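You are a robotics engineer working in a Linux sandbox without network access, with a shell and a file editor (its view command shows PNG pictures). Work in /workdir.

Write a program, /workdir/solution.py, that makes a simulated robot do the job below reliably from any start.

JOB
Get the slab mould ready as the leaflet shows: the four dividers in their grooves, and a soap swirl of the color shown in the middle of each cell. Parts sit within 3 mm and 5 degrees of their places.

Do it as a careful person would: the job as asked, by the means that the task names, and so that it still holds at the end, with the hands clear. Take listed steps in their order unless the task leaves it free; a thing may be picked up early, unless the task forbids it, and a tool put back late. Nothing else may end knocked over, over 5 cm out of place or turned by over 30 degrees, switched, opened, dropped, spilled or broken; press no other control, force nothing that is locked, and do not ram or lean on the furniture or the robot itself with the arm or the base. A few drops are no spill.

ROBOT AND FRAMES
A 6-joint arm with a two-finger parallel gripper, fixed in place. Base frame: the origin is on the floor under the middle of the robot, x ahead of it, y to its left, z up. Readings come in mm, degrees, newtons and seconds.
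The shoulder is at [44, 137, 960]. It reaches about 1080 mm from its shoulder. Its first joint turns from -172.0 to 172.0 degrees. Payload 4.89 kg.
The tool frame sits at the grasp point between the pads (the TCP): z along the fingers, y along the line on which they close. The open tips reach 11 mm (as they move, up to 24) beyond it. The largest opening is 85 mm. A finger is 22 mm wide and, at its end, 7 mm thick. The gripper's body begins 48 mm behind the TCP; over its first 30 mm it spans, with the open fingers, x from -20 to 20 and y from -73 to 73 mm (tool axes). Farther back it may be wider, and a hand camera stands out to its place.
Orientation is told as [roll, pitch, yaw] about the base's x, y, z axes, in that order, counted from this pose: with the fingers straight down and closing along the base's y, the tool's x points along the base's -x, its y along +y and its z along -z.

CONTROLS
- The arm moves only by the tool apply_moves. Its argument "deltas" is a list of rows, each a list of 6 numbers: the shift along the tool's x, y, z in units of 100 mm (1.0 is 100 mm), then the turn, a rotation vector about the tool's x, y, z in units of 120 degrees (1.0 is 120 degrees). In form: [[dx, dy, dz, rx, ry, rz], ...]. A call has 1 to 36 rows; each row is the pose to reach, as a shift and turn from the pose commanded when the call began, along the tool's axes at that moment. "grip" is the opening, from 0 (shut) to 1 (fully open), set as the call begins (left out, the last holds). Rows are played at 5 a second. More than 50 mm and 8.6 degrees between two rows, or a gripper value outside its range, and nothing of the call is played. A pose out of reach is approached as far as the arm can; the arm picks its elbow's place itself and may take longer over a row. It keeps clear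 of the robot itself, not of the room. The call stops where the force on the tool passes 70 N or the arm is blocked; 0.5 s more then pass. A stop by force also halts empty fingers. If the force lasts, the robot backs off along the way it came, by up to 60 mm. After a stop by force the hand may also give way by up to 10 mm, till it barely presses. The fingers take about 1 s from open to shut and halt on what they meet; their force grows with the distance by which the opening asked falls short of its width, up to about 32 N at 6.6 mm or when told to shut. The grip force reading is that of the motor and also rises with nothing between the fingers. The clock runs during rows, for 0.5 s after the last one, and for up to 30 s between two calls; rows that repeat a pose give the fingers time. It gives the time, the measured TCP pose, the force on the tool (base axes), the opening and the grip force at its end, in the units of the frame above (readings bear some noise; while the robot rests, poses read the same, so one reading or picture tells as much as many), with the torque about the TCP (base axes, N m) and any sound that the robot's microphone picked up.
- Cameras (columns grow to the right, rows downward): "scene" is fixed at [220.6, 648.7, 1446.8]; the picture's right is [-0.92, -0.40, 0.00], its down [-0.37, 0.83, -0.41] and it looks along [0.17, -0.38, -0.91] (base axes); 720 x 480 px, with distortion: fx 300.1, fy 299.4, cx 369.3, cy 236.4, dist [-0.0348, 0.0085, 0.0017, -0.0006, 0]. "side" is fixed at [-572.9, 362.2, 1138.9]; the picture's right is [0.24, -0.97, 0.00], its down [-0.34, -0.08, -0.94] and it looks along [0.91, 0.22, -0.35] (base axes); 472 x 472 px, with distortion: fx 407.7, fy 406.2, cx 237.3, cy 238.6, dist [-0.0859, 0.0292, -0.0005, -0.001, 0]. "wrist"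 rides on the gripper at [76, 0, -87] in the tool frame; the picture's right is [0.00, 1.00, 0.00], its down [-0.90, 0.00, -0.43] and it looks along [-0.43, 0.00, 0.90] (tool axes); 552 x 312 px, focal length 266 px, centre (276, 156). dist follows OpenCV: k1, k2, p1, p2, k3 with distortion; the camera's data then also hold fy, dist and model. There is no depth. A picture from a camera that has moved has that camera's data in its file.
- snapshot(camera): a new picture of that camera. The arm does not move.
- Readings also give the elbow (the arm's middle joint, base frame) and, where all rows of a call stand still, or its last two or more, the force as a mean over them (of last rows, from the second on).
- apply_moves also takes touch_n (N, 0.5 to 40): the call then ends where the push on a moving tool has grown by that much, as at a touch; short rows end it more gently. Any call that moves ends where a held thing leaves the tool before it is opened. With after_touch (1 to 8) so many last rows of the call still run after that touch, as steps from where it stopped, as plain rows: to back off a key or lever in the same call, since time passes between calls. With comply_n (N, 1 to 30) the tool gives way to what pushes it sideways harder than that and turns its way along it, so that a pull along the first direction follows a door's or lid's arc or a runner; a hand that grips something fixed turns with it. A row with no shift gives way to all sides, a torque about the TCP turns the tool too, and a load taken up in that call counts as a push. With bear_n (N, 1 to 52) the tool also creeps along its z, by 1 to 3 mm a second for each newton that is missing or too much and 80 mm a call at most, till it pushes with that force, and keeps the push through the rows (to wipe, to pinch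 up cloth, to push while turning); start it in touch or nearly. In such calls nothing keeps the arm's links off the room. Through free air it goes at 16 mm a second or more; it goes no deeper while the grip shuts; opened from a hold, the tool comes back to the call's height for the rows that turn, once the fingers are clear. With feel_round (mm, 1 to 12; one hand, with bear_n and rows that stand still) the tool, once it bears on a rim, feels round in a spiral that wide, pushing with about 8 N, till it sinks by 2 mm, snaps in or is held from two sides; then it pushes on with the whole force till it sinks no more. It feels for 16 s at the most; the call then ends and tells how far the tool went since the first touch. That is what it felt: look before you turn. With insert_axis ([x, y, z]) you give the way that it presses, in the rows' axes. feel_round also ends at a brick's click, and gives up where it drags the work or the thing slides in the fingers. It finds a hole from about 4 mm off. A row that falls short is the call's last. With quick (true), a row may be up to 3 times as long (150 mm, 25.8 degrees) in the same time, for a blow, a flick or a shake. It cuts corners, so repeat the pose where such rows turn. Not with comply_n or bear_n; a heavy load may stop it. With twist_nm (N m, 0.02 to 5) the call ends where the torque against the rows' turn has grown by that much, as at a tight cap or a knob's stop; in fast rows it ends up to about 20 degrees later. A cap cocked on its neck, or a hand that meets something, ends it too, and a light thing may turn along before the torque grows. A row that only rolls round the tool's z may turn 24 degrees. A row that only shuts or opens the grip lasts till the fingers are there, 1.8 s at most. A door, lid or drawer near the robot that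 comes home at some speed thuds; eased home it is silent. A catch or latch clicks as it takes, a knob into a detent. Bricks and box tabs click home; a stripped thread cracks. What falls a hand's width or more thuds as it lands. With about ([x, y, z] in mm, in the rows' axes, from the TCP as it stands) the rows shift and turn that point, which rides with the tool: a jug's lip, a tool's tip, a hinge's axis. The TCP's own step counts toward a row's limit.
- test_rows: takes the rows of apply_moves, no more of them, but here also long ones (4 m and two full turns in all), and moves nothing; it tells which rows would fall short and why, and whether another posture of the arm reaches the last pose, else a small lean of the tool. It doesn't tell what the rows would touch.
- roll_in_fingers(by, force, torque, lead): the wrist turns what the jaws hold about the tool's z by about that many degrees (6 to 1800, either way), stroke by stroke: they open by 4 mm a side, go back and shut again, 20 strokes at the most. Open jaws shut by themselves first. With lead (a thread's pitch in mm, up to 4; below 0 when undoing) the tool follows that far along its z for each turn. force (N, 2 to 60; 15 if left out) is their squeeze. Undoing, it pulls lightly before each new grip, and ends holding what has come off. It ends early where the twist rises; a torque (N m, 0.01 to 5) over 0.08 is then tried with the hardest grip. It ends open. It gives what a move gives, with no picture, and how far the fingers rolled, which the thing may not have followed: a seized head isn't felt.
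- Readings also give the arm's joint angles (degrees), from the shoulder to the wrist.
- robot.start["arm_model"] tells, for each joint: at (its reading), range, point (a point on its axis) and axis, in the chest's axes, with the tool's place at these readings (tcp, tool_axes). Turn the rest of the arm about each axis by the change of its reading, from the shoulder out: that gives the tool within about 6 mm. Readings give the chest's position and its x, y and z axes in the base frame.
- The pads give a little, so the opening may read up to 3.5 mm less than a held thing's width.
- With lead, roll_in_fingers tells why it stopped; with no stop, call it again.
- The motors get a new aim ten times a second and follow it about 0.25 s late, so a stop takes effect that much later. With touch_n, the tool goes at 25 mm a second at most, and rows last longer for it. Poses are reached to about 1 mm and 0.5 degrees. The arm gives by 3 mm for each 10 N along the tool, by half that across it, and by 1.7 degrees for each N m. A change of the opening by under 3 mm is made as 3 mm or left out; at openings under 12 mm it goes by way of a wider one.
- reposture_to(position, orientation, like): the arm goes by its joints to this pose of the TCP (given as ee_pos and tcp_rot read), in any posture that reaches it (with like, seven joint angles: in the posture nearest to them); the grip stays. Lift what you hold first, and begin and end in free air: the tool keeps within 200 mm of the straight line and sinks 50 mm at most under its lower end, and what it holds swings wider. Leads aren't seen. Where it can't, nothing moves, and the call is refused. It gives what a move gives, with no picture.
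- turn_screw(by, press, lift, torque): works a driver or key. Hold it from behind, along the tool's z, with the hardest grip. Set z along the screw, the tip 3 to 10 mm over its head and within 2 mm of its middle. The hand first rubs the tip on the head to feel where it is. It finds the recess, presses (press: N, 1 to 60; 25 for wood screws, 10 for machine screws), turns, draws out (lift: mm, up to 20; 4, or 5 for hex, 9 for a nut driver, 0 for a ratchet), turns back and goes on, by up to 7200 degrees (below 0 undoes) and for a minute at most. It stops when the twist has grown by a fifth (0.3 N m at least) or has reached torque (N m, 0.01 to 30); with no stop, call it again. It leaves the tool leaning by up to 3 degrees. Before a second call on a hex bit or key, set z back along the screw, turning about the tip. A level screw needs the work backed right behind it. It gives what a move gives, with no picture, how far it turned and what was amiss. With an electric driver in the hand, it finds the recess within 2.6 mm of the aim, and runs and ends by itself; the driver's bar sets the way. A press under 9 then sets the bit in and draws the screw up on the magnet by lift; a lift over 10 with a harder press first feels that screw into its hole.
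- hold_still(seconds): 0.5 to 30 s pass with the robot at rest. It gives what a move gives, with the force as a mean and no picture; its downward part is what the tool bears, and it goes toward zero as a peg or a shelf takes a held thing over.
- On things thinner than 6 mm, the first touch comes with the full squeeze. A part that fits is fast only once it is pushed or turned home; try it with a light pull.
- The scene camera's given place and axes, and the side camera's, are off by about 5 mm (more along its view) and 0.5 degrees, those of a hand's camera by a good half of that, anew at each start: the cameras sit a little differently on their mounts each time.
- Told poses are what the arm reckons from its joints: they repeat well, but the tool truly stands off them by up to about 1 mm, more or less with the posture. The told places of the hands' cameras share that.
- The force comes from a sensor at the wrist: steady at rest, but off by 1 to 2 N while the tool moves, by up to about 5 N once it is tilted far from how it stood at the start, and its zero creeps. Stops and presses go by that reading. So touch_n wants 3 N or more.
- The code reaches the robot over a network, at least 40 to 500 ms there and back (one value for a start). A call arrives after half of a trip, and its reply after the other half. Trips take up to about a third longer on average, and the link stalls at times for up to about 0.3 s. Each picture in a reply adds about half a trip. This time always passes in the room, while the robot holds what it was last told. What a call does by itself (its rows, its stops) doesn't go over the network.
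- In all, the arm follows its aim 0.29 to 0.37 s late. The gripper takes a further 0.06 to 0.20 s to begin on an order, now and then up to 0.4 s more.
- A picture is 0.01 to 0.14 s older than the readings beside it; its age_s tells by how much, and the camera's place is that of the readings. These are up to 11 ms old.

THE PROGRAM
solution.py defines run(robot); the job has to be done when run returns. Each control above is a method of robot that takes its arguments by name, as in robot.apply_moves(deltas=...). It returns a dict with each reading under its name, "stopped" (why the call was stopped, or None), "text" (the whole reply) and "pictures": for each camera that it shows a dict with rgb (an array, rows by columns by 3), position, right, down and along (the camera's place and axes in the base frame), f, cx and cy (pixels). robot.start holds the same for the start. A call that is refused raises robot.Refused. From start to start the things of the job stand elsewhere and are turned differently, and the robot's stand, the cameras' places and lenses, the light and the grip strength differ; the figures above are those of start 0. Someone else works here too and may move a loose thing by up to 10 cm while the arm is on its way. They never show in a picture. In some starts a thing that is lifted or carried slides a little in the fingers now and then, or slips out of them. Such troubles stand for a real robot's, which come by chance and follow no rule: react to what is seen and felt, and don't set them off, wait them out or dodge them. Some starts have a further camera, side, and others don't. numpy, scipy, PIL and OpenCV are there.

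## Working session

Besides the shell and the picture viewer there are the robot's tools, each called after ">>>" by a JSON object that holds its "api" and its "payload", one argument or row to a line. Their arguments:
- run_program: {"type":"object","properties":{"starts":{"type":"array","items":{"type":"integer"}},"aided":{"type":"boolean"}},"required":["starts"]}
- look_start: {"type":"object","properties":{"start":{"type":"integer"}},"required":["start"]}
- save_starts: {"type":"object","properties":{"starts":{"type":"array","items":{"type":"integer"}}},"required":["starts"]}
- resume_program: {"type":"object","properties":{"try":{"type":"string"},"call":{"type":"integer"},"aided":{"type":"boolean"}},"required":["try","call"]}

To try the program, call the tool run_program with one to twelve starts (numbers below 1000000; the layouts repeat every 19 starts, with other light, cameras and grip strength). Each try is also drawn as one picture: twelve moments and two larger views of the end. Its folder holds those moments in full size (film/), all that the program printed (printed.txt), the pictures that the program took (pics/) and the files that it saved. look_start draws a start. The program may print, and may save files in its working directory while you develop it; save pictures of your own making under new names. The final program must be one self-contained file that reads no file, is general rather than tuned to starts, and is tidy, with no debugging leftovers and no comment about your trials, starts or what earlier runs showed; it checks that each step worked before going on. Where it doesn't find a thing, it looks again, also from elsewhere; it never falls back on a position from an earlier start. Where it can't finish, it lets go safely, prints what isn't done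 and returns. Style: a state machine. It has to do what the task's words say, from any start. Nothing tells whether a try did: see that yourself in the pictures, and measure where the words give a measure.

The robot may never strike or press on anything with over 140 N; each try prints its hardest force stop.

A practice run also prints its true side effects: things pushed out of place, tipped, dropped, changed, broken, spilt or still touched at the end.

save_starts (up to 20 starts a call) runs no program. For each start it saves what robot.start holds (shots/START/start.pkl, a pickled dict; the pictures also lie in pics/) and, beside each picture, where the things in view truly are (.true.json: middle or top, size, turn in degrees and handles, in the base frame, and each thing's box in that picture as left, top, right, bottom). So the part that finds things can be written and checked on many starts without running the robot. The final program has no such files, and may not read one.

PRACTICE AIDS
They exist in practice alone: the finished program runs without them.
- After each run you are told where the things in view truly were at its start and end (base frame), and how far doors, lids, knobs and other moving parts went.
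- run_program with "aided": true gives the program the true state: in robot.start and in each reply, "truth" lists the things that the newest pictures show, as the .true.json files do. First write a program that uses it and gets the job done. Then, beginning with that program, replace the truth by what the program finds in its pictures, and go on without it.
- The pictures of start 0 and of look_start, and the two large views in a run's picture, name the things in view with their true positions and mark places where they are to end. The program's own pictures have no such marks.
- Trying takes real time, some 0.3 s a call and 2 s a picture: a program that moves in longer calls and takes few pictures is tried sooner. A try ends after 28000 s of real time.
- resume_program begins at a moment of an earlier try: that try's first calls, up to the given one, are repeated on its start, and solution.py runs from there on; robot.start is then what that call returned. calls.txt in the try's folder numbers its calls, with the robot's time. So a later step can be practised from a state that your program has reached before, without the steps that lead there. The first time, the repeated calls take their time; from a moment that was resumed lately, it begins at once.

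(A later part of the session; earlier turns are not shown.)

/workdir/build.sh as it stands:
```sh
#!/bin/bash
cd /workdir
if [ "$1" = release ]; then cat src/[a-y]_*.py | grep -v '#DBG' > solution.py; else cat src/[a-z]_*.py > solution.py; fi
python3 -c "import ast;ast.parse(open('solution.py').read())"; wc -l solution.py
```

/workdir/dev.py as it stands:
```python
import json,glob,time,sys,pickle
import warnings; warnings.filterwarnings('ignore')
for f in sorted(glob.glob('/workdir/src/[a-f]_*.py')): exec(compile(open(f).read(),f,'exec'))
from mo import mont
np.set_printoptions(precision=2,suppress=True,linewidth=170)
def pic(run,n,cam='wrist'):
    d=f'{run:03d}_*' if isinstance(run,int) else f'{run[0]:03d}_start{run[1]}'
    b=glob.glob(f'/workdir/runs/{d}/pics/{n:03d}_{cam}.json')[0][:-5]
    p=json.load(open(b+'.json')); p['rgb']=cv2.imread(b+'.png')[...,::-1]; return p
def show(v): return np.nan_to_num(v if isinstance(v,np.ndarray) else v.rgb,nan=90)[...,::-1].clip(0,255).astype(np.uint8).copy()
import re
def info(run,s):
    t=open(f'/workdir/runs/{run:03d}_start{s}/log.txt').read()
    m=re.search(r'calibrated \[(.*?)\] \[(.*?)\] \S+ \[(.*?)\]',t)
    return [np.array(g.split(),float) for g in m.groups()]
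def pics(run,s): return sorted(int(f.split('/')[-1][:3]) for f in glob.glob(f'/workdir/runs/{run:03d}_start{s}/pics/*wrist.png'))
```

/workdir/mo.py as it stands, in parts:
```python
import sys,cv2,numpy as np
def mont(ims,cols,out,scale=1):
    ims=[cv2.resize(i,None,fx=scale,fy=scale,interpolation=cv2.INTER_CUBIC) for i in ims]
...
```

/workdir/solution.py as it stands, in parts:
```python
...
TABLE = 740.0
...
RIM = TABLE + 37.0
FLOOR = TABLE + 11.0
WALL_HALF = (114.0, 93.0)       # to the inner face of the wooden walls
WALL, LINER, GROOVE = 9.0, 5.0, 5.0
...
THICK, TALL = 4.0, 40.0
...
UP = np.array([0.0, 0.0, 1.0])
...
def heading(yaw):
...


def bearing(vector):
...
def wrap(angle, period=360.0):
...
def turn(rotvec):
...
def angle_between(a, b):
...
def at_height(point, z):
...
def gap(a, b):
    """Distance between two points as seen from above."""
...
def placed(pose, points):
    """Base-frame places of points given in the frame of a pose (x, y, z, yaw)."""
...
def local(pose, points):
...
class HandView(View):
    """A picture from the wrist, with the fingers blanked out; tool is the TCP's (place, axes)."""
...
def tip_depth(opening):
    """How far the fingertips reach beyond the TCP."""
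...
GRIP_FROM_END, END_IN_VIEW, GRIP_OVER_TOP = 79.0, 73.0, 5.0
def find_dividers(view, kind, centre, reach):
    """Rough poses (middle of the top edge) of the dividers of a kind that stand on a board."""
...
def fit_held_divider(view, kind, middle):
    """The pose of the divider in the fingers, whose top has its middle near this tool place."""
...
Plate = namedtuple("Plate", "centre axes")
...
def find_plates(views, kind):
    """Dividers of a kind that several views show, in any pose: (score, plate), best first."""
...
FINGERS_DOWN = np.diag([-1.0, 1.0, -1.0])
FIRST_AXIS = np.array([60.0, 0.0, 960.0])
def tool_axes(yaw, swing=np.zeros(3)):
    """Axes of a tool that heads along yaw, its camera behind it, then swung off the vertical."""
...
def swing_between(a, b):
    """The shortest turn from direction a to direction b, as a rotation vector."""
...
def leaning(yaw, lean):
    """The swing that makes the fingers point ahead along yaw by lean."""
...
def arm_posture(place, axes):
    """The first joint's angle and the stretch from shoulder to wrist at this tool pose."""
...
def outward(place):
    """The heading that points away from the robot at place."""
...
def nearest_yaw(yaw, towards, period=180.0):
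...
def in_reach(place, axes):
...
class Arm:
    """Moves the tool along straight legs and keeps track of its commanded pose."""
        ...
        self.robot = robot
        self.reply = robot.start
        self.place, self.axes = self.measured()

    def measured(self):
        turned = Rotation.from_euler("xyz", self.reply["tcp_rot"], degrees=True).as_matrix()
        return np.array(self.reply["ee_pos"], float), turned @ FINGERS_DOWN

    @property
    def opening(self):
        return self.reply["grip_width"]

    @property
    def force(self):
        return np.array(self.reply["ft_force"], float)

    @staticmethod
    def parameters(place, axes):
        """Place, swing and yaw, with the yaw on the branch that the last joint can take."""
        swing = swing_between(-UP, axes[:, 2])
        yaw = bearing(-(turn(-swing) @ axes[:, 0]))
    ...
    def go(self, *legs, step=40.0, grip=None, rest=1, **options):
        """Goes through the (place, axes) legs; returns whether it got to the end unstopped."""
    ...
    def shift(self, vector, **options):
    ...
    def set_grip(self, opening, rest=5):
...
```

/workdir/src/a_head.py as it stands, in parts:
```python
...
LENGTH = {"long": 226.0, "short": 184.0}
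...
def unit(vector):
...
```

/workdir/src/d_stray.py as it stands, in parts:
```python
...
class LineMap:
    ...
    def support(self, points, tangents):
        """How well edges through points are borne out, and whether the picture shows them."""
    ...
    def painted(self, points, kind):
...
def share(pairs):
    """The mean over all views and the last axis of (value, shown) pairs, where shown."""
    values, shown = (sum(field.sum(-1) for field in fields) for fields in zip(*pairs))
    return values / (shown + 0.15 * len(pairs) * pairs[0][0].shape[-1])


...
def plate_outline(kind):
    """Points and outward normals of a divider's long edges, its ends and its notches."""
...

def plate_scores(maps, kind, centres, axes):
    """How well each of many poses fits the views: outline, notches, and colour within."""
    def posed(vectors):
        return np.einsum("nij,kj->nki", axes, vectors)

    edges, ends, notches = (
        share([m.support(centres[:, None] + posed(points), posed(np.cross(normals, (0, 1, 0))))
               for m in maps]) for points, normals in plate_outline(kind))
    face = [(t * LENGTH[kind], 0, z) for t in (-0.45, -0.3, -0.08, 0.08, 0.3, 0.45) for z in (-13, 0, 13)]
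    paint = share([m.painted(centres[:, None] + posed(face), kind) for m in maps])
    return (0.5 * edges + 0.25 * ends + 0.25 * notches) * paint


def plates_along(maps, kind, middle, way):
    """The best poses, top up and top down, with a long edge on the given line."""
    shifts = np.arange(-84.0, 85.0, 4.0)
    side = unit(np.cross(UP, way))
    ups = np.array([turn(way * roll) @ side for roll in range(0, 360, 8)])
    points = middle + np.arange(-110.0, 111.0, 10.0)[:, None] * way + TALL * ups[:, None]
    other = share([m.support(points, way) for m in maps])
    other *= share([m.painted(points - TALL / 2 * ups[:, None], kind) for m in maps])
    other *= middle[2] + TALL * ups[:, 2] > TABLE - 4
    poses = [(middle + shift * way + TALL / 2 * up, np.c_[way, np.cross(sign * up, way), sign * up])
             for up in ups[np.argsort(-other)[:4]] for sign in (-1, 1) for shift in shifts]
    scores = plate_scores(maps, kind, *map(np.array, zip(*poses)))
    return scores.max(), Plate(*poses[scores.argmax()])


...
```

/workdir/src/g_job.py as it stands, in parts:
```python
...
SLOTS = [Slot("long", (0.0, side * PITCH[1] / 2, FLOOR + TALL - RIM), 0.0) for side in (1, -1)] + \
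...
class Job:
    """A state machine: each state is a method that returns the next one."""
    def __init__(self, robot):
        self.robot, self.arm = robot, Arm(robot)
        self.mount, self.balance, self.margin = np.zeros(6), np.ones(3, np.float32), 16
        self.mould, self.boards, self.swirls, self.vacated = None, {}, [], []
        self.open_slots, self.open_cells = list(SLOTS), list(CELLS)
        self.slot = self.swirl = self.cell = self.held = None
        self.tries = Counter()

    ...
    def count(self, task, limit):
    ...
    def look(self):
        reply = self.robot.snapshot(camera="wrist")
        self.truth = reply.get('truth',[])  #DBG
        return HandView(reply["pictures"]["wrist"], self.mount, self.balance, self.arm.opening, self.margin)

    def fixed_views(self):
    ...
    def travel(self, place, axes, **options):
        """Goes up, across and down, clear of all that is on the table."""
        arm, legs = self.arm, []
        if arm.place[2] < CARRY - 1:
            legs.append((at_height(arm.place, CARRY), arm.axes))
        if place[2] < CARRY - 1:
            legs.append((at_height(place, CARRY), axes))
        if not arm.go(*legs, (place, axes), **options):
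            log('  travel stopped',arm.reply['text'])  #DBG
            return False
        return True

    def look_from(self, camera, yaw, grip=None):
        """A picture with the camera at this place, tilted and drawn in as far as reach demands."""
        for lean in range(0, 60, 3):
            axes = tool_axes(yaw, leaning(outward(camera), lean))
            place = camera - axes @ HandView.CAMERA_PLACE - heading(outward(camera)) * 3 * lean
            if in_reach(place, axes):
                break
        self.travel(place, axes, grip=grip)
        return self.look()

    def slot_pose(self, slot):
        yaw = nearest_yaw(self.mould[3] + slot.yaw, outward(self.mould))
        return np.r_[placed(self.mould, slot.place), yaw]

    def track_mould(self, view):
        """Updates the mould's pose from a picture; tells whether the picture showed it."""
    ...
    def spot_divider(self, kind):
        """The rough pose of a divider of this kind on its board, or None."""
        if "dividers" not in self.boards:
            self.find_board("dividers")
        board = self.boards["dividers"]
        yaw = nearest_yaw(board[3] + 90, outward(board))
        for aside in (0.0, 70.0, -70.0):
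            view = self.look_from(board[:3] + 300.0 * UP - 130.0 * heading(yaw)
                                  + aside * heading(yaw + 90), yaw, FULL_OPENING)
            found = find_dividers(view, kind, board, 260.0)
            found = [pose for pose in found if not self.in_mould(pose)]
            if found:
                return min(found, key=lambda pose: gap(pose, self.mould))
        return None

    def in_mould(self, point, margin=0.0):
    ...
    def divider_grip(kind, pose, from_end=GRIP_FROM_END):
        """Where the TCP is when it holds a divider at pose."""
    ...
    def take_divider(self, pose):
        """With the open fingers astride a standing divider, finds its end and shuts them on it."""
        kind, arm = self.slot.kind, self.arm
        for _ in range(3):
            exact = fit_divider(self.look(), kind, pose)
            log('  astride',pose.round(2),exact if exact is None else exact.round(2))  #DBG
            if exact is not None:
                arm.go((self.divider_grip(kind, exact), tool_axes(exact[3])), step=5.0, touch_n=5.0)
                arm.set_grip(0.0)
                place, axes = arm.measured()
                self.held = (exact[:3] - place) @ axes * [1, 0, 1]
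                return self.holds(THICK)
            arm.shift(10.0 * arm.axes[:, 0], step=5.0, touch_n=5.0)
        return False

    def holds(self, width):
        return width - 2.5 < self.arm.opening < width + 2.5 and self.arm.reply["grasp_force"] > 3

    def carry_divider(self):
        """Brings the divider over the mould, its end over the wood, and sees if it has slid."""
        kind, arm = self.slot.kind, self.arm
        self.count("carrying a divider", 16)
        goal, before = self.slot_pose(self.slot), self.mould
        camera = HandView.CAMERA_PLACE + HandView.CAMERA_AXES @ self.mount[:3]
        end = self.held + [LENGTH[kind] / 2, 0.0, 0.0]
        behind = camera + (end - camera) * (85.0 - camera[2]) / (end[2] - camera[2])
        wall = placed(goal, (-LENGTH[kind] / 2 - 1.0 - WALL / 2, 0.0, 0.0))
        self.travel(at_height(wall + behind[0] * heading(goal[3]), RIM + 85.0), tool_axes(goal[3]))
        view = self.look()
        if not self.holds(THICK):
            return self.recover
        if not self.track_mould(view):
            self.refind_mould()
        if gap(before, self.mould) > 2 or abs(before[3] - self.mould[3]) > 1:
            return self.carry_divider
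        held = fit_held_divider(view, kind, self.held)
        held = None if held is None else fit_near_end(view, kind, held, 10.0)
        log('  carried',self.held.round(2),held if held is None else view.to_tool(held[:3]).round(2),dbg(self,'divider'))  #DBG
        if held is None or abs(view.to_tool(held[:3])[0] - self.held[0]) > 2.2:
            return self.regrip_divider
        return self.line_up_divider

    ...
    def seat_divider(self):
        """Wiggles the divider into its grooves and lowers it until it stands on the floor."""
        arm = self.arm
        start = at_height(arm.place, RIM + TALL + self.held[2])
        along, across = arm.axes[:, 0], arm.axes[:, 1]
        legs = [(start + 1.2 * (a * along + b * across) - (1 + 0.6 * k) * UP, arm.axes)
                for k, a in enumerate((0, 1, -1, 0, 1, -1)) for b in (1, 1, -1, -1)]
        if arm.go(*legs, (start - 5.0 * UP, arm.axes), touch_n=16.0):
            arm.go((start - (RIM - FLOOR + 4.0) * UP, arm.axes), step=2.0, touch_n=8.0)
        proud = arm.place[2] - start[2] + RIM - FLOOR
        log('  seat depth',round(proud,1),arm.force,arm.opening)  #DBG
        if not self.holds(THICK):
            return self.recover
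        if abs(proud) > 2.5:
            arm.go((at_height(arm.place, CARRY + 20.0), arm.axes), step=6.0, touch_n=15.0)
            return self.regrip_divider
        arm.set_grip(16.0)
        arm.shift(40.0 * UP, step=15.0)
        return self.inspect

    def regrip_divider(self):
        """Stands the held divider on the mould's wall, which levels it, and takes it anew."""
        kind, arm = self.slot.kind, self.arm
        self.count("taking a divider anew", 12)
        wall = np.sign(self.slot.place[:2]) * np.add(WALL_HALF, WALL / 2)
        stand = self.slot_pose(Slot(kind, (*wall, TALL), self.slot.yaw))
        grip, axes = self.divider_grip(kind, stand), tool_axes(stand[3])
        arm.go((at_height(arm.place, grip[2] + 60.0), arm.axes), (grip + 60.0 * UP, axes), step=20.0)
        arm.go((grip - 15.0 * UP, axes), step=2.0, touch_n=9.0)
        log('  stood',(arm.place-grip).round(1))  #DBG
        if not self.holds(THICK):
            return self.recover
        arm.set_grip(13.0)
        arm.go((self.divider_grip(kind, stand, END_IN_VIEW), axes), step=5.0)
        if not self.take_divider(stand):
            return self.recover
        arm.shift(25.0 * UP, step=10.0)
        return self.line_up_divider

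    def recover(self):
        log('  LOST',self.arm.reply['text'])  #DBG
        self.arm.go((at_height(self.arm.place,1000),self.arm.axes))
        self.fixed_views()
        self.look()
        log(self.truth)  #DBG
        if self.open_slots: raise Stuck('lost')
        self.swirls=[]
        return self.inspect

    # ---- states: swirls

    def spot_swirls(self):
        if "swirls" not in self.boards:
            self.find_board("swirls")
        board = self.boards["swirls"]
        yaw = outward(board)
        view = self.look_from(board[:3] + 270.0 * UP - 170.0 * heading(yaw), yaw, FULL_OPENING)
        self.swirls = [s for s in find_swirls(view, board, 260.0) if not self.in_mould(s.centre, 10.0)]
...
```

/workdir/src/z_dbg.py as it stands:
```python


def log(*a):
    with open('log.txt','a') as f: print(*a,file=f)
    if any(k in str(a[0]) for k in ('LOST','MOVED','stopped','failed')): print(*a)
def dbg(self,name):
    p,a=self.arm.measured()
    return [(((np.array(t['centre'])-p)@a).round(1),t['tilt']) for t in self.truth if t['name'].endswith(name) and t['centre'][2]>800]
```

>>> {"api": "run_program", "payload": {
  "starts": [15]
}}

```text
start 15: the program ran to its end; ended at 26 s after 180 calls; force stops 0; side effects: none; picture: runs/012_start15/film.png
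truly, at the start (base frame, mm): slab mould middle [515.0, 275.0, 758.0], turned -34.0 degrees; long divider middle [304.0, 448.0, 766.0], turned 46.0 degrees; short divider middle [232.0, 517.0, 766.0], turned 46.0 degrees; long divider middle [340.0, 414.0, 766.0], turned 46.0 degrees; short divider middle [268.0, 483.0, 766.0], turned 46.0 degrees; red soap swirl middle [585.0, -5.0, 757.0], turned -143.0 degrees; yellow soap swirl middle [637.0, 37.0, 757.0], turned -96.0 degrees; green soap swirl middle [704.0, 85.0, 757.0], turned -49.0 degrees; yellow soap swirl middle [680.0, -21.0, 757.0], turned -2.0 degrees; green soap swirl middle [747.0, 27.0, 757.0], turned 45.0 degrees; red soap swirl middle [619.0, -64.0, 757.0], turned 92.0 degrees; green soap swirl middle [783.0, -23.0, 757.0], turned 139.0 degrees; red soap swirl middle [684.0, -129.0, 757.0], turned 122.0 degrees; yellow soap swirl middle [725.0, -73.0, 757.0], turned -127.0 degrees; swirl board middle [682.0, -18.0, 743.0], turned -53.0 degrees
truly, at the end (base frame, mm): slab mould middle [515.0, 275.0, 758.0], turned -34.0 degrees; long divider middle [304.0, 448.0, 766.0], turned 46.0 degrees; short divider middle [232.0, 517.0, 766.0], turned 46.0 degrees; long divider middle [340.0, 414.0, 766.0], turned 46.0 degrees; short divider middle [268.0, 483.0, 766.0], turned 46.0 degrees; red soap swirl middle [585.0, -5.0, 757.0], turned -143.0 degrees; yellow soap swirl middle [637.0, 37.0, 757.0], turned -96.0 degrees; green soap swirl middle [704.0, 85.0, 757.0], turned -49.0 degrees; yellow soap swirl middle [680.0, -21.0, 757.0], turned -2.0 degrees; green soap swirl middle [747.0, 27.0, 757.0], turned 45.0 degrees; red soap swirl middle [619.0, -64.0, 757.0], turned 92.0 degrees; green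 soap swirl middle [783.0, -23.0, 757.0], turned 139.0 degrees; red soap swirl middle [684.0, -129.0, 757.0], turned 122.0 degrees; yellow soap swirl middle [725.0, -73.0, 757.0], turned -127.0 degrees; swirl board middle [682.0, -18.0, 743.0], turned -53.0 degrees
```

```bash
cd /workdir && f=runs/012_start15/log.txt; sed -n '1p;9p' $f | cut -c1-600; python3 - <<'E'
import collections
T=collections.defaultdict(str)
for l in open('/workdir/runs/012_start15/log.txt'):
    d,b,o,s,t=l.split(' ',4)
    T[d,b]+=('.' if 'short' not in t or 'no row' in t.lower() else 'X')+(' ' if s=='-1' else '')
for k in T: print(k,T[k])
E
cut -d' ' -f5- $f | sed 's/[-0-9.]\+/N/g' | sort | uniq -c | sort -rn | cut -c1-330 | head -6
```

```text
490 45 -90 1 would fall short: row 6, 12, 13, 14, 15, 16, 17, 18 (row 6: joint 6 at its end (1 is at the shoulder); short by 5.0 mm and 1.0 degrees; another posture of the arm reaches the last pose)
490 45 0 1 would fall short: row 11, 12, 13, 14, 15, 16, 17, 18 (row 11: the arm would meet the robot's body; short by 11.0 mm and 10.0 degrees; another posture of the arm reaches the last pose)
('490', '45') X. .. .. XX XX XX .X .X .. 
('490', '55') X. .. .. XX XX XX .X .X .. 
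('520', '45') X. .. .. XX XX XX .X .X .. 
('520', '55') X. .. .. XX XX XX .X .X .. 
('560', '45') X. .. .. .. XX .. .X .X .. 
('560', '55') X. .. .. .. XX XX .X .X .. 
('620', '45') X. .. .. .. .. .. .. .X .. 
('620', '55') X. .. .. .. .. .. .X .X .. 
('720', '45') X. .. .. .. .. .. .. .X .. 
('720', '55') X. .. .. .. .. .. .. .X .. 
    123 every row is in reach
     10 would fall short: row N, N, N, N, N, N, N, N (row N: the arm would meet the robot's body; short by N mm and N degrees; no clear posture reaches the last pose from here; it does with the tool turned by [N, N, N] degrees about the base axes)
     10 would fall short: row N, N, N, N, N, N, N, N (row N: joint N at its end (N is at the shoulder); short by N mm and N degrees; another posture of the arm reaches the last pose)
      7 would fall short: row N (row N: joint N at its end (N is at the shoulder); short by N mm and N degrees; another posture of the arm reaches the last pose)
      6 would fall short: row N, N, N, N, N, N, N, N, N (row N: the arm would meet the robot's body; short by N mm and N degrees; another posture of the arm reaches the last pose)
      5 would fall short: row N, N (row N: joint N at its end (N is at the shoulder); short by N mm and N degrees; another posture of the arm reaches the last pose)
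```

```bash
cd /workdir && python3 - <<'E'
p='src/d_stray.py'; s=open(p).read()
i=s.index('def plate_scores'); j=s.index('def plates_along')
s=s[:i]+'''def plate_scores(maps, kind, centres, axes):
    """How well each of many poses fits the views: outline, notches, and a plain face within."""
    def posed(vectors):
        return np.einsum("nij,kj->nki", axes, vectors)

    def facing(pairs):
        return share([(value * weight, shown * weight) for (value, shown), weight in zip(pairs, weights)])

    weights = [np.clip(4 * np.abs((unit(centres - m.view.origin) * axes[:, :, 1]).sum(1, keepdims=True))
                       - 0.4, 0.02, 1) for m in maps]
    edges, ends, notches = (
        [m.support(centres[:, None] + posed(points), posed(np.cross(normals, (0, 1, 0)))) for m in maps]
        for points, normals in plate_outline(kind))
    face = centres[:, None] + posed([(t * LENGTH[kind], 0, z) for z in (-9, 0, 9)
                                     for t in (-0.45, -0.3, -0.08, 0.08, 0.3, 0.45)])
    paint = facing([m.painted(face, kind) for m in maps])
    lined = facing([m.support(face, axes[:, None, :, 0]) for m in maps])
    return (0.45 * share(edges) + 0.3 * facing(ends) + 0.25 * facing(notches)) * paint * (1 - 0.5 * lined)


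'''+s[j:]
s=s.replace("0.15 * len(pairs) * pairs[0][0].shape[-1]","0.05 * len(pairs) * pairs[0][0].shape[-1]")
open(p,'w').write(s)
E
sed -i 's/Pool(4)/Pool(2)/' t_stray.py; OMP_NUM_THREADS=1 python3 t_stray.py
```

```text
start10/drop0 far short 4.8s | 0.65 e=1.3 dy=0 tilt 45/45 | 0.42 x | 0.41 x | 0.38 x
start10/drop0 near short 4.7s | 0.61 e=1.1 dy=0 tilt 45/45 | 0.43 x | 0.40 x | 0.37 x
start10/drop1 far short 3.4s | 0.72 e=1.5 dy=0 tilt 122/116
start10/drop1 near short 3.2s | 0.72 e=1.2 dy=0 tilt 117/116
start11/drop0 far short 4.8s | 0.65 e=0.9 dy=0 tilt 57/58 | 0.40 x | 0.38 e=6.0 dy=0 tilt 175/0
start11/drop0 near short 3.3s | 0.71 e=0.8 dy=0 tilt 57/58 | 0.42 e=9.0 dy=1 tilt 11/0 | 0.38 e=2.6 dy=0 tilt 6/0
start11/drop1 far short 4.7s | 0.74 e=1.5 dy=-1 tilt 85/83 | 0.44 x | 0.42 e=0.7 dy=0 tilt 58/58 | 0.41 x
start11/drop1 near short 3.6s | 0.76 e=0.5 dy=-0 tilt 78/83
start13/drop0 far short 4.4s | 0.76 e=1.5 dy=-0 tilt 107/102 | 0.41 x | 0.40 x | 0.38 x
start13/drop0 near short 4.6s | 0.70 e=0.8 dy=-0 tilt 104/102 | 0.33 x | 0.32 x | 0.27 x
start13/drop1 far short 4.5s | 0.72 e=1.1 dy=1 tilt 101/96 | 0.60 e=1.3 dy=0 tilt 106/102 | 0.47 x
start13/drop1 near short 4.4s | 0.71 e=0.8 dy=1 tilt 97/96 | 0.58 e=0.6 dy=-0 tilt 102/102
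start14/drop0 far short 4.4s | 0.71 e=0.8 dy=0 tilt 66/67
start14/drop0 near short 4.1s | 0.68 e=0.8 dy=0 tilt 66/67
start14/drop1 far short 4.7s | 0.77 e=1.5 dy=0 tilt 89/96 | 0.53 e=1.1 dy=1 tilt 67/67 | 0.44 x | 0.40 x
start14/drop1 near short 4.5s | 0.72 e=1.8 dy=0 tilt 103/96 | 0.61 e=0.4 dy=0 tilt 67/67
start16/drop0 far long 4.6s | 0.76 e=0.7 dy=-0 tilt 95/92
start16/drop0 near long 4.6s | 0.74 e=0.4 dy=-0 tilt 92/92
start16/drop1 far short 4.8s | 0.40 e=11.9 dy=-2 tilt 172/0 | 0.37 e=2.1 dy=-0 tilt 7/0 | 0.36 e=2.2 dy=-0 tilt 6/0
start9/drop0 far long 4.7s | 0.48 e=0.9 dy=-0 tilt 0/0 | 0.43 e=0.9 dy=0 tilt 0/0
start9/drop0 near long 4.6s | 0.50 e=0.6 dy=-0 tilt 0/0 | 0.48 e=0.5 dy=0 tilt 0/0
start9/drop1 far short 4.7s | 0.47 x | 0.42 e=0.5 dy=0 tilt 0/0 | 0.32 x | 0.28 x
```

```bash
cd /workdir && python3 - <<'E'
p='src/g_job.py'; s=open(p).read()
def rep(a,b,n=1):
    global s
    assert s.count(a)>=1,a
    s=s.replace(a,b)
rep('''        self.slot = self.swirl = self.cell = self.held = None
''','''        self.slot = self.swirl = self.cell = self.held = self.stray = None
        self.racked, self.misses = [], []
''')
rep('''    def look_from(self, camera, yaw, grip=None):
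        """A picture with the camera at this place, tilted and drawn in as far as reach demands."""
        for lean in range(0, 60, 3):
            axes = tool_axes(yaw, leaning(outward(camera), lean))
''','''    def look_from(self, camera, yaw, grip=None, raised=0.0):
        """A picture with the camera at this place, tilted and drawn in as far as reach demands."""
        for lean in range(0, 60, 3):
            axes = tool_axes(yaw, leaning(outward(camera), lean) + leaning(yaw, raised))
''')
rep('''    def slot_pose(self, slot):''','''    def look_round(self, centre, height, back, grip):
        """Four pictures of a place, from all round it."""
        yaws = sorted(outward(centre) + np.array([-135.0, -45.0, 45.0, 135.0]))
        if Arm.parameters(self.arm.place, self.arm.axes)[6] > outward(centre):
            yaws.reverse()
        return [self.look_from(at_height(centre, TABLE + height) - back * heading(yaw), yaw, grip, 18.0)
                for yaw in yaws]

    def slot_pose(self, slot):''')
rep('''            found = find_dividers(view, kind, board, 260.0)
            found = [pose for pose in found if not self.in_mould(pose)]
            if found:
                return min(found, key=lambda pose: gap(pose, self.mould))
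''','''            self.racked = [(each, pose) for each in LENGTH for pose in find_dividers(view, each, board, 260.0)
                           if not self.in_mould(pose)]
            found = [pose for each, pose in self.racked if each == kind]
            if found:
                pose = min(found, key=lambda pose: gap(pose, self.mould))
                self.racked = [entry for entry in self.racked if entry[1] is not pose]
                return pose
''')
rep('''                self.held = (exact[:3] - place) @ axes * [1, 0, 1]
''','''                self.held = Plate((exact[:3] - TALL / 2 * UP - place) @ axes * [1, 0, 1], FINGERS_DOWN)
''')
rep('''    def holds(self, width):''','''    @property
    def held_top(self):
        return self.held.centre + TALL / 2 * self.held.axes[:, 2]

    def holds(self, width):''')
rep("end = self.held + [","end = self.held_top + [")
rep("fit_held_divider(view, kind, self.held)","fit_held_divider(view, kind, self.held_top)")
rep("log('  carried',self.held.round(2)","log('  carried',self.held_top.round(2)")
rep("[0] - self.held[0]) > 2.2","[0] - self.held_top[0]) > 2.2")
rep("RIM + TALL + self.held[2])","RIM + TALL + self.held_top[2])")
rep('''        grip, axes = self.divider_grip(kind, stand), tool_axes(stand[3])
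        arm.go((at_height(arm.place, grip[2] + 60.0), arm.axes), (grip + 60.0 * UP, axes), step=20.0)
        arm.go((grip - 15.0 * UP, axes), step=2.0, touch_n=9.0)
''','''        axes = turn(UP * stand[3]) @ self.held.axes.T
        grip = stand[:3] - axes @ self.held_top
        arm.go((at_height(arm.place, grip[2] + 60.0), arm.axes), (grip + 60.0 * UP, axes), step=20.0)
        arm.go((grip - 15.0 * UP, axes), step=2.0, touch_n=9.0)
''')
rep('''        arm.go((self.divider_grip(kind, stand, END_IN_VIEW), axes), step=5.0)
''','''        arm.go((self.divider_grip(kind, stand, END_IN_VIEW), tool_axes(stand[3])), step=5.0)
''')
i=s.index('    def recover(self):'); j=s.index('    # ---- states: swirls')
s=s[:i]+'''    # ---- states: a divider that has left the fingers

    def recover(self):
        log('  LOST',self.arm.reply['time'],self.arm.place)  #DBG
        if not self.open_slots:
            self.swirls = []
            return self.inspect
        self.stray = Plate(self.arm.place + self.arm.axes @ self.held.centre, None)
        self.arm.set_grip(30.0)
        return self.seek_divider

    def standing(self):
        """Kind and pose of the dividers that are known to stand in the mould or on their board."""
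        return self.racked + [(slot.kind, self.slot_pose(slot)) for slot in SLOTS if slot not in self.open_slots]

    def ground(self, points):
        """The height of what is known to be under each point."""
        beyond = (np.abs(local(self.mould, points)[:, :2]) - WALL_HALF).max(1)
        heights = np.select([beyond < -LINER, beyond < WALL], [FLOOR, RIM], TABLE)
        for kind, pose in self.standing():
            on = (np.abs(local(pose, points)[:, :2]) < (LENGTH[kind] / 2, 2 * THICK)).all(1)
            heights[on] = pose[2]
        return heights

    def spot_stray(self, centre):
        """The best-seen divider of the wanted kind round centre that is not known to stand, or None."""
        views = self.look_round(centre, 250.0, 165.0, 0.0)
        for view in views:
            self.track_mould(view)
        found = find_plates(views, self.slot.kind)
        dump(self, views, found)  #DBG
        for score, plate in found:
            known = any(abs(local(pose, plate.centre)[1]) < 12 and abs(plate.centre[2] + TALL / 2 - pose[2]) < 5
                        and abs(plate.axes[2, 2]) > 0.95 and abs(plate.axes[:, 0] @ heading(pose[3])) > 0.997
                        for kind, pose in self.standing() if kind == self.slot.kind)
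            if score > 0.4 and not known:
                return plate
        return None

    def seek_divider(self):
        """Finds the stray divider, and picks the way to take it."""
        self.count("picking up a divider", 14)
        for centre in (self.stray.centre, self.mould, self.boards["dividers"]):
            plate = self.spot_stray(centre)
            if plate is not None and gap(plate.centre, centre) > 60:
                plate = self.spot_stray(plate.centre)
            if plate is not None:
                break
        else:
            return self.inspect
        if np.linalg.norm(plate.centre - self.stray.centre) > 5:
            self.misses = []
        self.stray = plate
        corner, out = self.ledge()
        offset = plate.centre - corner
        if plate.axes[:, 2] @ out > 0.99 and abs(offset[2] - THICK / 2) < 4 and -6.5 < offset @ out < 1:
            return self.scoop_divider
        return self.pick_divider

    def hold(self, plate):
        """Notes how the divider, now shut in the fingers, lies in them."""
        place, axes = self.arm.measured()
        along = plate.axes[:, 0] @ axes * [1, 0, 1]
        along, up = -np.sign(along[0]) * unit(along), plate.axes[:, 2] @ axes
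        if self.holds(THICK):
            up = np.cross(along, (0, 1, 0))
            up *= np.sign(up @ (plate.axes[:, 2] @ axes))
        self.held = Plate((plate.centre - place) @ axes * [1, 0, 1], np.c_[along, np.cross(up, along), up])

    def pick_divider(self):
        """Takes the stray divider from above, by its faces if it is steep and else by its edges."""
        arm, out = self.arm, self.ledge()[1]

        def cost(grip):
            hand = grip.place + hand_points(grip.opening, grip.width) @ grip.axes.T
            laying = np.sign(grip.axes[:, 1] @ self.stray.axes[:, 2]) * np.cross(out, UP)
            spins = [abs(wrap(bearing(way) - outward(grip.place))) for way in (-grip.axes[:, 0], laying)]
            return (grip.cost + 20 * max((self.ground(hand) - hand[:, 2]).max() - 1.5, 0)
                    + 0.05 * spins[0] + (grip.width > THICK) * (0.05 * spins[1] + 500 * (spins[1] > 160))
                    + 500 * (spins[0] > 160 or not in_reach(grip.place + 40 * UP, grip.axes))
                    + 60 * sum(gap(grip.place, miss) < 15 for miss in self.misses))

        grips = sorted(plate_grips(self.slot.kind, self.stray), key=cost)
        grip = grips[0]
        log('  pick',round(cost(grip)),grip.place,Arm.parameters(grip.place,grip.axes)[3:],grip[2:])  #DBG
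        way = grip.axes[:, 2]
        self.travel(grip.place - 45.0 * way, grip.axes, grip=grip.opening)
        if not arm.go((grip.place + 7.0 * way, grip.axes), step=2.0, touch_n=4.0):
            arm.shift(-1.0 * way)
        log('  reached',round((arm.place-grip.place)@way,1))  #DBG
        self.misses.append(grip.place)
        if (arm.place - grip.place) @ way > -5:
            arm.set_grip(0.0)
            log('  shut',arm.opening)  #DBG
            if self.holds(THICK) or 30 < arm.opening < TALL + 2.5:
                self.hold(self.stray)
                arm.shift(50.0 * UP, step=5.0, touch_n=12.0)
                upright = self.holds(THICK) and self.held.axes[2, 2] < 0
                return self.regrip_divider if upright else self.lay_divider
            arm.set_grip(grip.opening)
        arm.shift(-45.0 * way, step=10.0)
        return self.seek_divider

    def ledge(self):
        """A free stretch of the long wall by the robot: its outer top corner and its outward normal."""
        side = -np.sign(heading(self.mould[3] + 90) @ heading(outward(self.mould)))
        u = sum(-1.8 * slot.place[0] for slot in SLOTS if slot not in self.open_slots)
        return placed(self.mould, (u, side * (WALL_HALF[1] + WALL), 0.0)), side * heading(self.mould[3] + 90)

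    def lay_divider(self):
        """Lays the divider flat on the wall, its top edge standing out, for the fingers to get under."""
        arm, (corner, out) = self.arm, self.ledge()
        along = np.cross(out, UP)
        by_faces = self.holds(THICK)
        if by_faces:
            along = heading(nearest_yaw(bearing(along), outward(corner)))
            lean, inset = np.cross(UP, out) * 45.0, 3.0
        else:
            along *= np.sign(self.held.axes[1, 2])
            roll = -np.degrees(np.arcsin(self.held.axes[2, 2]))
            excess = roll - np.clip(roll, -12, 12)
            lean, inset = np.cross(UP, out) * excess, 7.0 if excess else 3.0
        axes = tool_axes(bearing(along), lean)
        self.stray = Plate(corner - inset * out + THICK / 2 * UP, None)
        place = self.stray.centre - axes @ self.held.centre
        self.travel(place + 45.0 * UP, axes, step=20.0)
        if arm.opening > 1:
            arm.go((place - 12.0 * UP, axes), step=2.0, touch_n=5.0)
            log('  laid',arm.place-place,arm.opening,lean)  #DBG
            arm.set_grip(arm.opening + 14.0)
            arm.shift(-30.0 * axes[:, 2], step=6.0)
        return self.seek_divider

    def scoop_divider(self):
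        """Takes the divider that lies on the wall by its faces, one finger under its top edge."""
        arm, (corner, out) = self.arm, self.ledge()
        along = np.cross(out, UP)
        corner = corner + along * ((self.stray.centre - corner) @ along)
        place, axes = scoop_pose(corner, out)
        log('  scoop',place,Arm.parameters(place,axes)[3:])  #DBG
        back = -40.0 * axes[:, 2]
        self.travel(place + back, axes, grip=54.0)
        if arm.go((place, axes), step=2.0, touch_n=5.0):
            arm.set_grip(0.0, rest=7)
            log('  shut',arm.opening,arm.force)  #DBG
            if self.holds(THICK):
                up = np.cross(axes[:, 1], along)
                up *= np.sign(up[2])
                self.hold(Plate(corner - 4.0 * up, np.c_[along, np.cross(up, along), up]))
                arm.shift(50.0 * UP, step=8.0)
                return self.regrip_divider
            arm.set_grip(54.0)
        arm.shift(back, step=8.0)
        return self.seek_divider

'''+s[j:]
open(p,'w').write(s)

open('src/f_grips.py','w').write('''

# ---------------------------------------------------------------- ways to take a fallen divider

# place is the shallowest that the TCP may be for a hold; width is what the fingers then shut on.
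Grip = namedtuple("Grip", "place axes opening width cost")
SCOOP_LEAN = 52.0


def hand_points(opening, width):
    """Points of the hand that may meet something, in the tool frame, as it shuts on a width."""
    tips = [(x, y, tip_depth(opening)) for x in (-12, 0, 12)
            for y in np.linspace(width / 2 + 1, opening / 2 + 8, 6)]
    body = [(x, y, z) for x in (-20, 20) for y, z in ((opening / 2 + 25, -15), (58, -40), (72, -50))]
    half = np.array(tips + body + [(60, 20, -62), (100, 20, -70)], float)
    return np.r_[half, half * [1, -1, 1]]


def plate_grips(kind, plate):
    """Grips along a divider: by the faces at its upper edge, and by its two long edges."""
    along = plate.axes[:, 0]
    down = unit(along * along[2] - UP)
    rise = plate.axes[:, 2] * -np.sign(plate.axes[:, 2] @ down)
    tilt = angle_between(rise, -down)
    forms = []
    for lean in range(0, 41, 10):
        if -5 < tilt - lean < 40:
            way = turn(unit(swing_between(down, -rise)) * lean) @ down
            slant = 18.0 / np.cos(np.radians(tilt - lean))
            middle = (TALL - slant) / 2 * rise + 2.0 * way
            forms.append((middle, way, 20.0 + slant * np.sin(np.radians(abs(tilt - lean))), THICK,
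                          0.6 * lean + 0.03 * (tilt - lean) ** 2))
    if tilt > 45:
        width = TALL * np.sin(np.radians(tilt))
        forms.append((down * (TALL / 2 * np.cos(np.radians(tilt))), down, width + 18.0, width,
                      0.04 * (90 - tilt) ** 2))
    return [Grip(plate.centre + station * along + tip - tip_depth(opening) * way,
                 np.c_[sign * along, np.cross(way, sign * along), way], opening, width, cost + 0.2 * abs(station))
            for tip, way, opening, width, cost in forms for sign in (-1, 1)
            for station in np.arange(-70.0, 71.0, 10.0) * LENGTH[kind] / 184.0]


def scoop_pose(corner, out):
    """The tool pose whose lower finger, as it shuts, sweeps up just past a wall's outer top corner."""
    lean = turn(np.cross(UP, out) * SCOOP_LEAN)
    way, across, along = lean @ -UP, lean @ -out, np.cross(out, UP)
    poses = []
    for pitch in range(0, 51, 10):
        for ahead in (along, -along):
            axes = lean @ tool_axes(bearing(ahead), leaning(bearing(ahead), -pitch))
            tip = corner + 13.0 * across - (2.5 + 11.0 * np.sin(np.radians(pitch))) * way
            place = tip - tip_depth(0.0) * axes[:, 2]
            cramped = max(330.0 - gap(place - 242.0 * axes[:, 2], FIRST_AXIS), 0.0)
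            spin = abs(Arm.parameters(place, axes)[6] - arm_posture(place, axes)[0])
            poses.append((pitch + 5 * cramped + 0.2 * spin + 5 * max(spin - 125, 0), place, axes))
    return min(poses, key=lambda pose: pose[0])[1:]
''')
open('src/z_dbg.py','a').write('''
def dump(self,views,found):
    import pickle
    n=self.tries['dump']; self.tries['dump']+=1
    T=[]
    for v in views:
        T+=[t for t in v.truth if t['name']==self.slot.kind+' divider' and t not in T]
    pickle.dump(dict(kind=self.slot.kind,mount=self.mount,balance=self.balance,far=[v.raw for v in views],near=[],truth=T,mould=self.mould),open(f'drop{n:02d}.pkl','wb'))
    s=''
    for sc,p in found[:3]:
        t=min(T,key=lambda t:np.linalg.norm(t['centre']-p.centre)) if T else None
        e=np.linalg.norm(t['centre']-p.centre) if T else 99
        s+=f" | {sc:.2f} {p.centre.round()} "+(f"e={e:.1f} tilt {angle_between(p.axes[:,2],UP):.0f}/{t['tilt']}" if e<12 else 'x')
    log('  plates',n,s)
''')
p='src/g_job.py'; s=open(p).read()
rep('''        return HandView(reply["pictures"]["wrist"], self.mount, self.balance, self.arm.opening, self.margin)
''','''        view = HandView(reply["pictures"]["wrist"], self.mount, self.balance, self.arm.opening, self.margin); view.truth=self.truth; view.raw=reply["pictures"]["wrist"]; return view  #DBG
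        return HandView(reply["pictures"]["wrist"], self.mount, self.balance, self.arm.opening, self.margin)
''')
rep("log('  travel stopped',arm.reply['text'])","log('  travel stopped',arm.reply['stopped'],arm.place,place)")
open(p,'w').write(s)
E
cat > x_drop.py <<'E'

class T(Job):
    """drops each divider on its way, several times"""
    def carry_divider(self):
        return self.drop() if self.tries['drops',self.slot]<N else Job.carry_divider(self)
    def line_up_divider(self):
        if self.tries['drops',self.slot]<N:
            log('RECOVERED after',self.tries['picking up a divider'],'seeks')
            return self.drop()
        if self.tries['picking up a divider']: log('RECOVERED after',self.tries['picking up a divider'],'seeks'); self.tries['picking up a divider']=0
        return Job.line_up_divider(self)
    def choose_swirl(self): return None
    def fetch_divider(self):
        self.origin=None; return Job.fetch_divider(self)
    def drop(self):
        arm=self.arm; kind=self.slot.kind
        self.tries['drops',self.slot]+=1
        for k in list(self.tries):
            if isinstance(k,str) and k!='dump': self.tries[k]=0
        if not hasattr(self,'rng'): self.rng=np.random.default_rng(int(abs(self.mould[0])*1e3)%1000+SEED)
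        goal=self.slot_pose(self.slot); H=RIM+self.rng.uniform(60,85)
        arm.go((at_height(arm.place,H),arm.axes))
        if self.origin is None: self.origin=Arm.parameters(arm.place,arm.axes)
        a=self.origin; b=Arm.parameters(at_height(self.divider_grip(kind,goal),H),tool_axes(goal[3])); a[2]=H
        f=self.rng.uniform(0.05,1.0); L=np.linalg.norm((b-a)[:3]); n=int(max(L/22,abs(b[6]-a[6])/6))
        pose=lambda t:((a+t*(b-a))[:3],tool_axes((a+t*(b-a))[6]))
        f0=max(f-2/n,0)
        arm.go(pose(f0),step=25)
        if not self.holds(THICK): return self.recover
        arm.go(pose(min(f0+5/n,1)),step=22,grip=12)
        log('DROP',kind,round(f,2))
        return self.recover
def run(robot):
    np.set_printoptions(precision=1,suppress=True,linewidth=170)
    T(robot).run()
N=2; SEED=0
E
./build.sh; cat x_drop.py >> solution.py
cat > t1.py <<'E'
from dev import *
m=at_height(FIRST_AXIS+520*heading(40),RIM)
for off in (-90,-40,0,20,60):
    o=heading(220+off); p,a=scoop_pose(m+102*o,o); print(off,(p-m-102*o)@np.c_[o,np.cross(o,UP),UP],a[:,2]@np.c_[o,np.cross(o,UP),UP],a[:,0]@UP,Arm.parameters(p,a)[3:])
for tilt in (0,30,58,90,116,170):
    pl=Plate(np.array([400,400,766.]),turn([tilt,0,0])); G=plate_grips('short',pl); 
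    print(tilt,[(g.place-pl.centre,g.axes[:,2],round(g.opening),round(g.cost)) for g in G if g.axes[0,0]>0 and abs(g.place[0]-400)<1])
E
python3 t1.py
```

```text
1633 solution.py
-90 [12.88 -0.   26.56] [-0.79  0.   -0.62] -1.705357862559381e-17 [-39.83 -33.42   0.    40.  ]
-40 [12.88 -0.   26.56] [-0.79  0.   -0.62] -7.847005175146423e-17 [  0. -52.   0.  90.]
0 [ 12.76 -18.39  26.47] [-0.51  0.77 -0.4 ] 0.4716240520156526 [ 66.26   7.58   0.   -24.37]
20 [14.7  -8.21 27.98] [-0.74  0.34 -0.58] 0.21056862603097434 [ 54.43  -4.96   0.   -20.17]
60 [12.88  0.   26.56] [-0.79  0.   -0.62] 4.9177921155320985e-17 [51.21  9.03  0.   10.  ]
0 []
30 [(array([ 0.  , -4.8 , 29.73]), array([ 0.,  0., -1.]), 30, 27), (array([ 0.  , -8.96, 30.3 ]), array([-0.  ,  0.17, -0.98]), 27, 18), (array([  0.  , -12.86,  29.83]), array([-0.  ,  0.34, -0.94]), 23, 15), (array([  0.  , -16.42,  28.43]), array([-0.  ,  0.5 , -0.87]), 20, 18)]
58 [(array([  0.  , -14.51,  24.43]), array([-0.  ,  0.34, -0.94]), 34, 55), (array([  0.  , -19.04,  23.78]), array([-0.  ,  0.5 , -0.87]), 30, 42), (array([  0.  , -22.84,  22.16]), array([-0.  ,  0.64, -0.77]), 26, 34), (array([ 0.  ,  0.  , 10.44]), array([ 0.,  0., -1.]), 52, 41)]
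90 [(array([ 0.  ,  0.  , 19.87]), array([ 0.,  0., -1.]), 58, 0)]
116 [(array([ 0.  , 18.87, 22.45]), array([-0.  , -0.5 , -0.87]), 32, 53), (array([ 0.  , 22.96, 20.95]), array([-0.  , -0.64, -0.77]), 28, 41), (array([ 0.  ,  0.  , 11.91]), array([ 0.,  0., -1.]), 54, 27)]
170 [(array([ 0.  ,  1.89, 32.43]), array([ 0.,  0., -1.]), 23, 3), (array([ 0.  ,  5.7 , 32.33]), array([-0.  , -0.17, -0.98]), 20, 6)]
```

```bash
cd /workdir && python3 - <<'E'
p='src/f_grips.py'; s=open(p).read()
s=s.replace("way = turn(unit(swing_between(down, -rise)) * lean) @ down","way = turn(along * np.copysign(lean, np.cross(rise, down) @ along)) @ down")
open(p,'w').write(s)
E
python3 t1.py | tail -6 | cut -c1-200; ./build.sh; cat x_drop.py >> solution.py
```

```text
0 [(array([ 0.  ,  0.  , 32.83]), array([ 0.,  0., -1.]), 20, 0)]
30 [(array([ 0.  , -4.8 , 29.73]), array([ 0.,  0., -1.]), 30, 27), (array([ 0.  , -8.96, 30.3 ]), array([ 0.  ,  0.17, -0.98]), 27, 18), (array([  0.  , -12.86,  29.83]), array([ 0.  ,  0.34, -0.94])
58 [(array([  0.  , -14.51,  24.43]), array([ 0.  ,  0.34, -0.94]), 34, 55), (array([  0.  , -19.04,  23.78]), array([ 0.  ,  0.5 , -0.87]), 30, 42), (array([  0.  , -22.84,  22.16]), array([ 0.  ,  0
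90 [(array([ 0.  ,  0.  , 19.87]), array([ 0.,  0., -1.]), 58, 0)]
116 [(array([ 0.  , 18.87, 22.45]), array([ 0.  , -0.5 , -0.87]), 32, 53), (array([ 0.  , 22.96, 20.95]), array([ 0.  , -0.64, -0.77]), 28, 41), (array([ 0.  ,  0.  , 11.91]), array([ 0.,  0., -1.]), 
170 [(array([ 0.  ,  1.89, 32.43]), array([ 0.,  0., -1.]), 23, 3), (array([ 0.  ,  5.7 , 32.33]), array([ 0.  , -0.17, -0.98]), 20, 6)]
1633 solution.py
```

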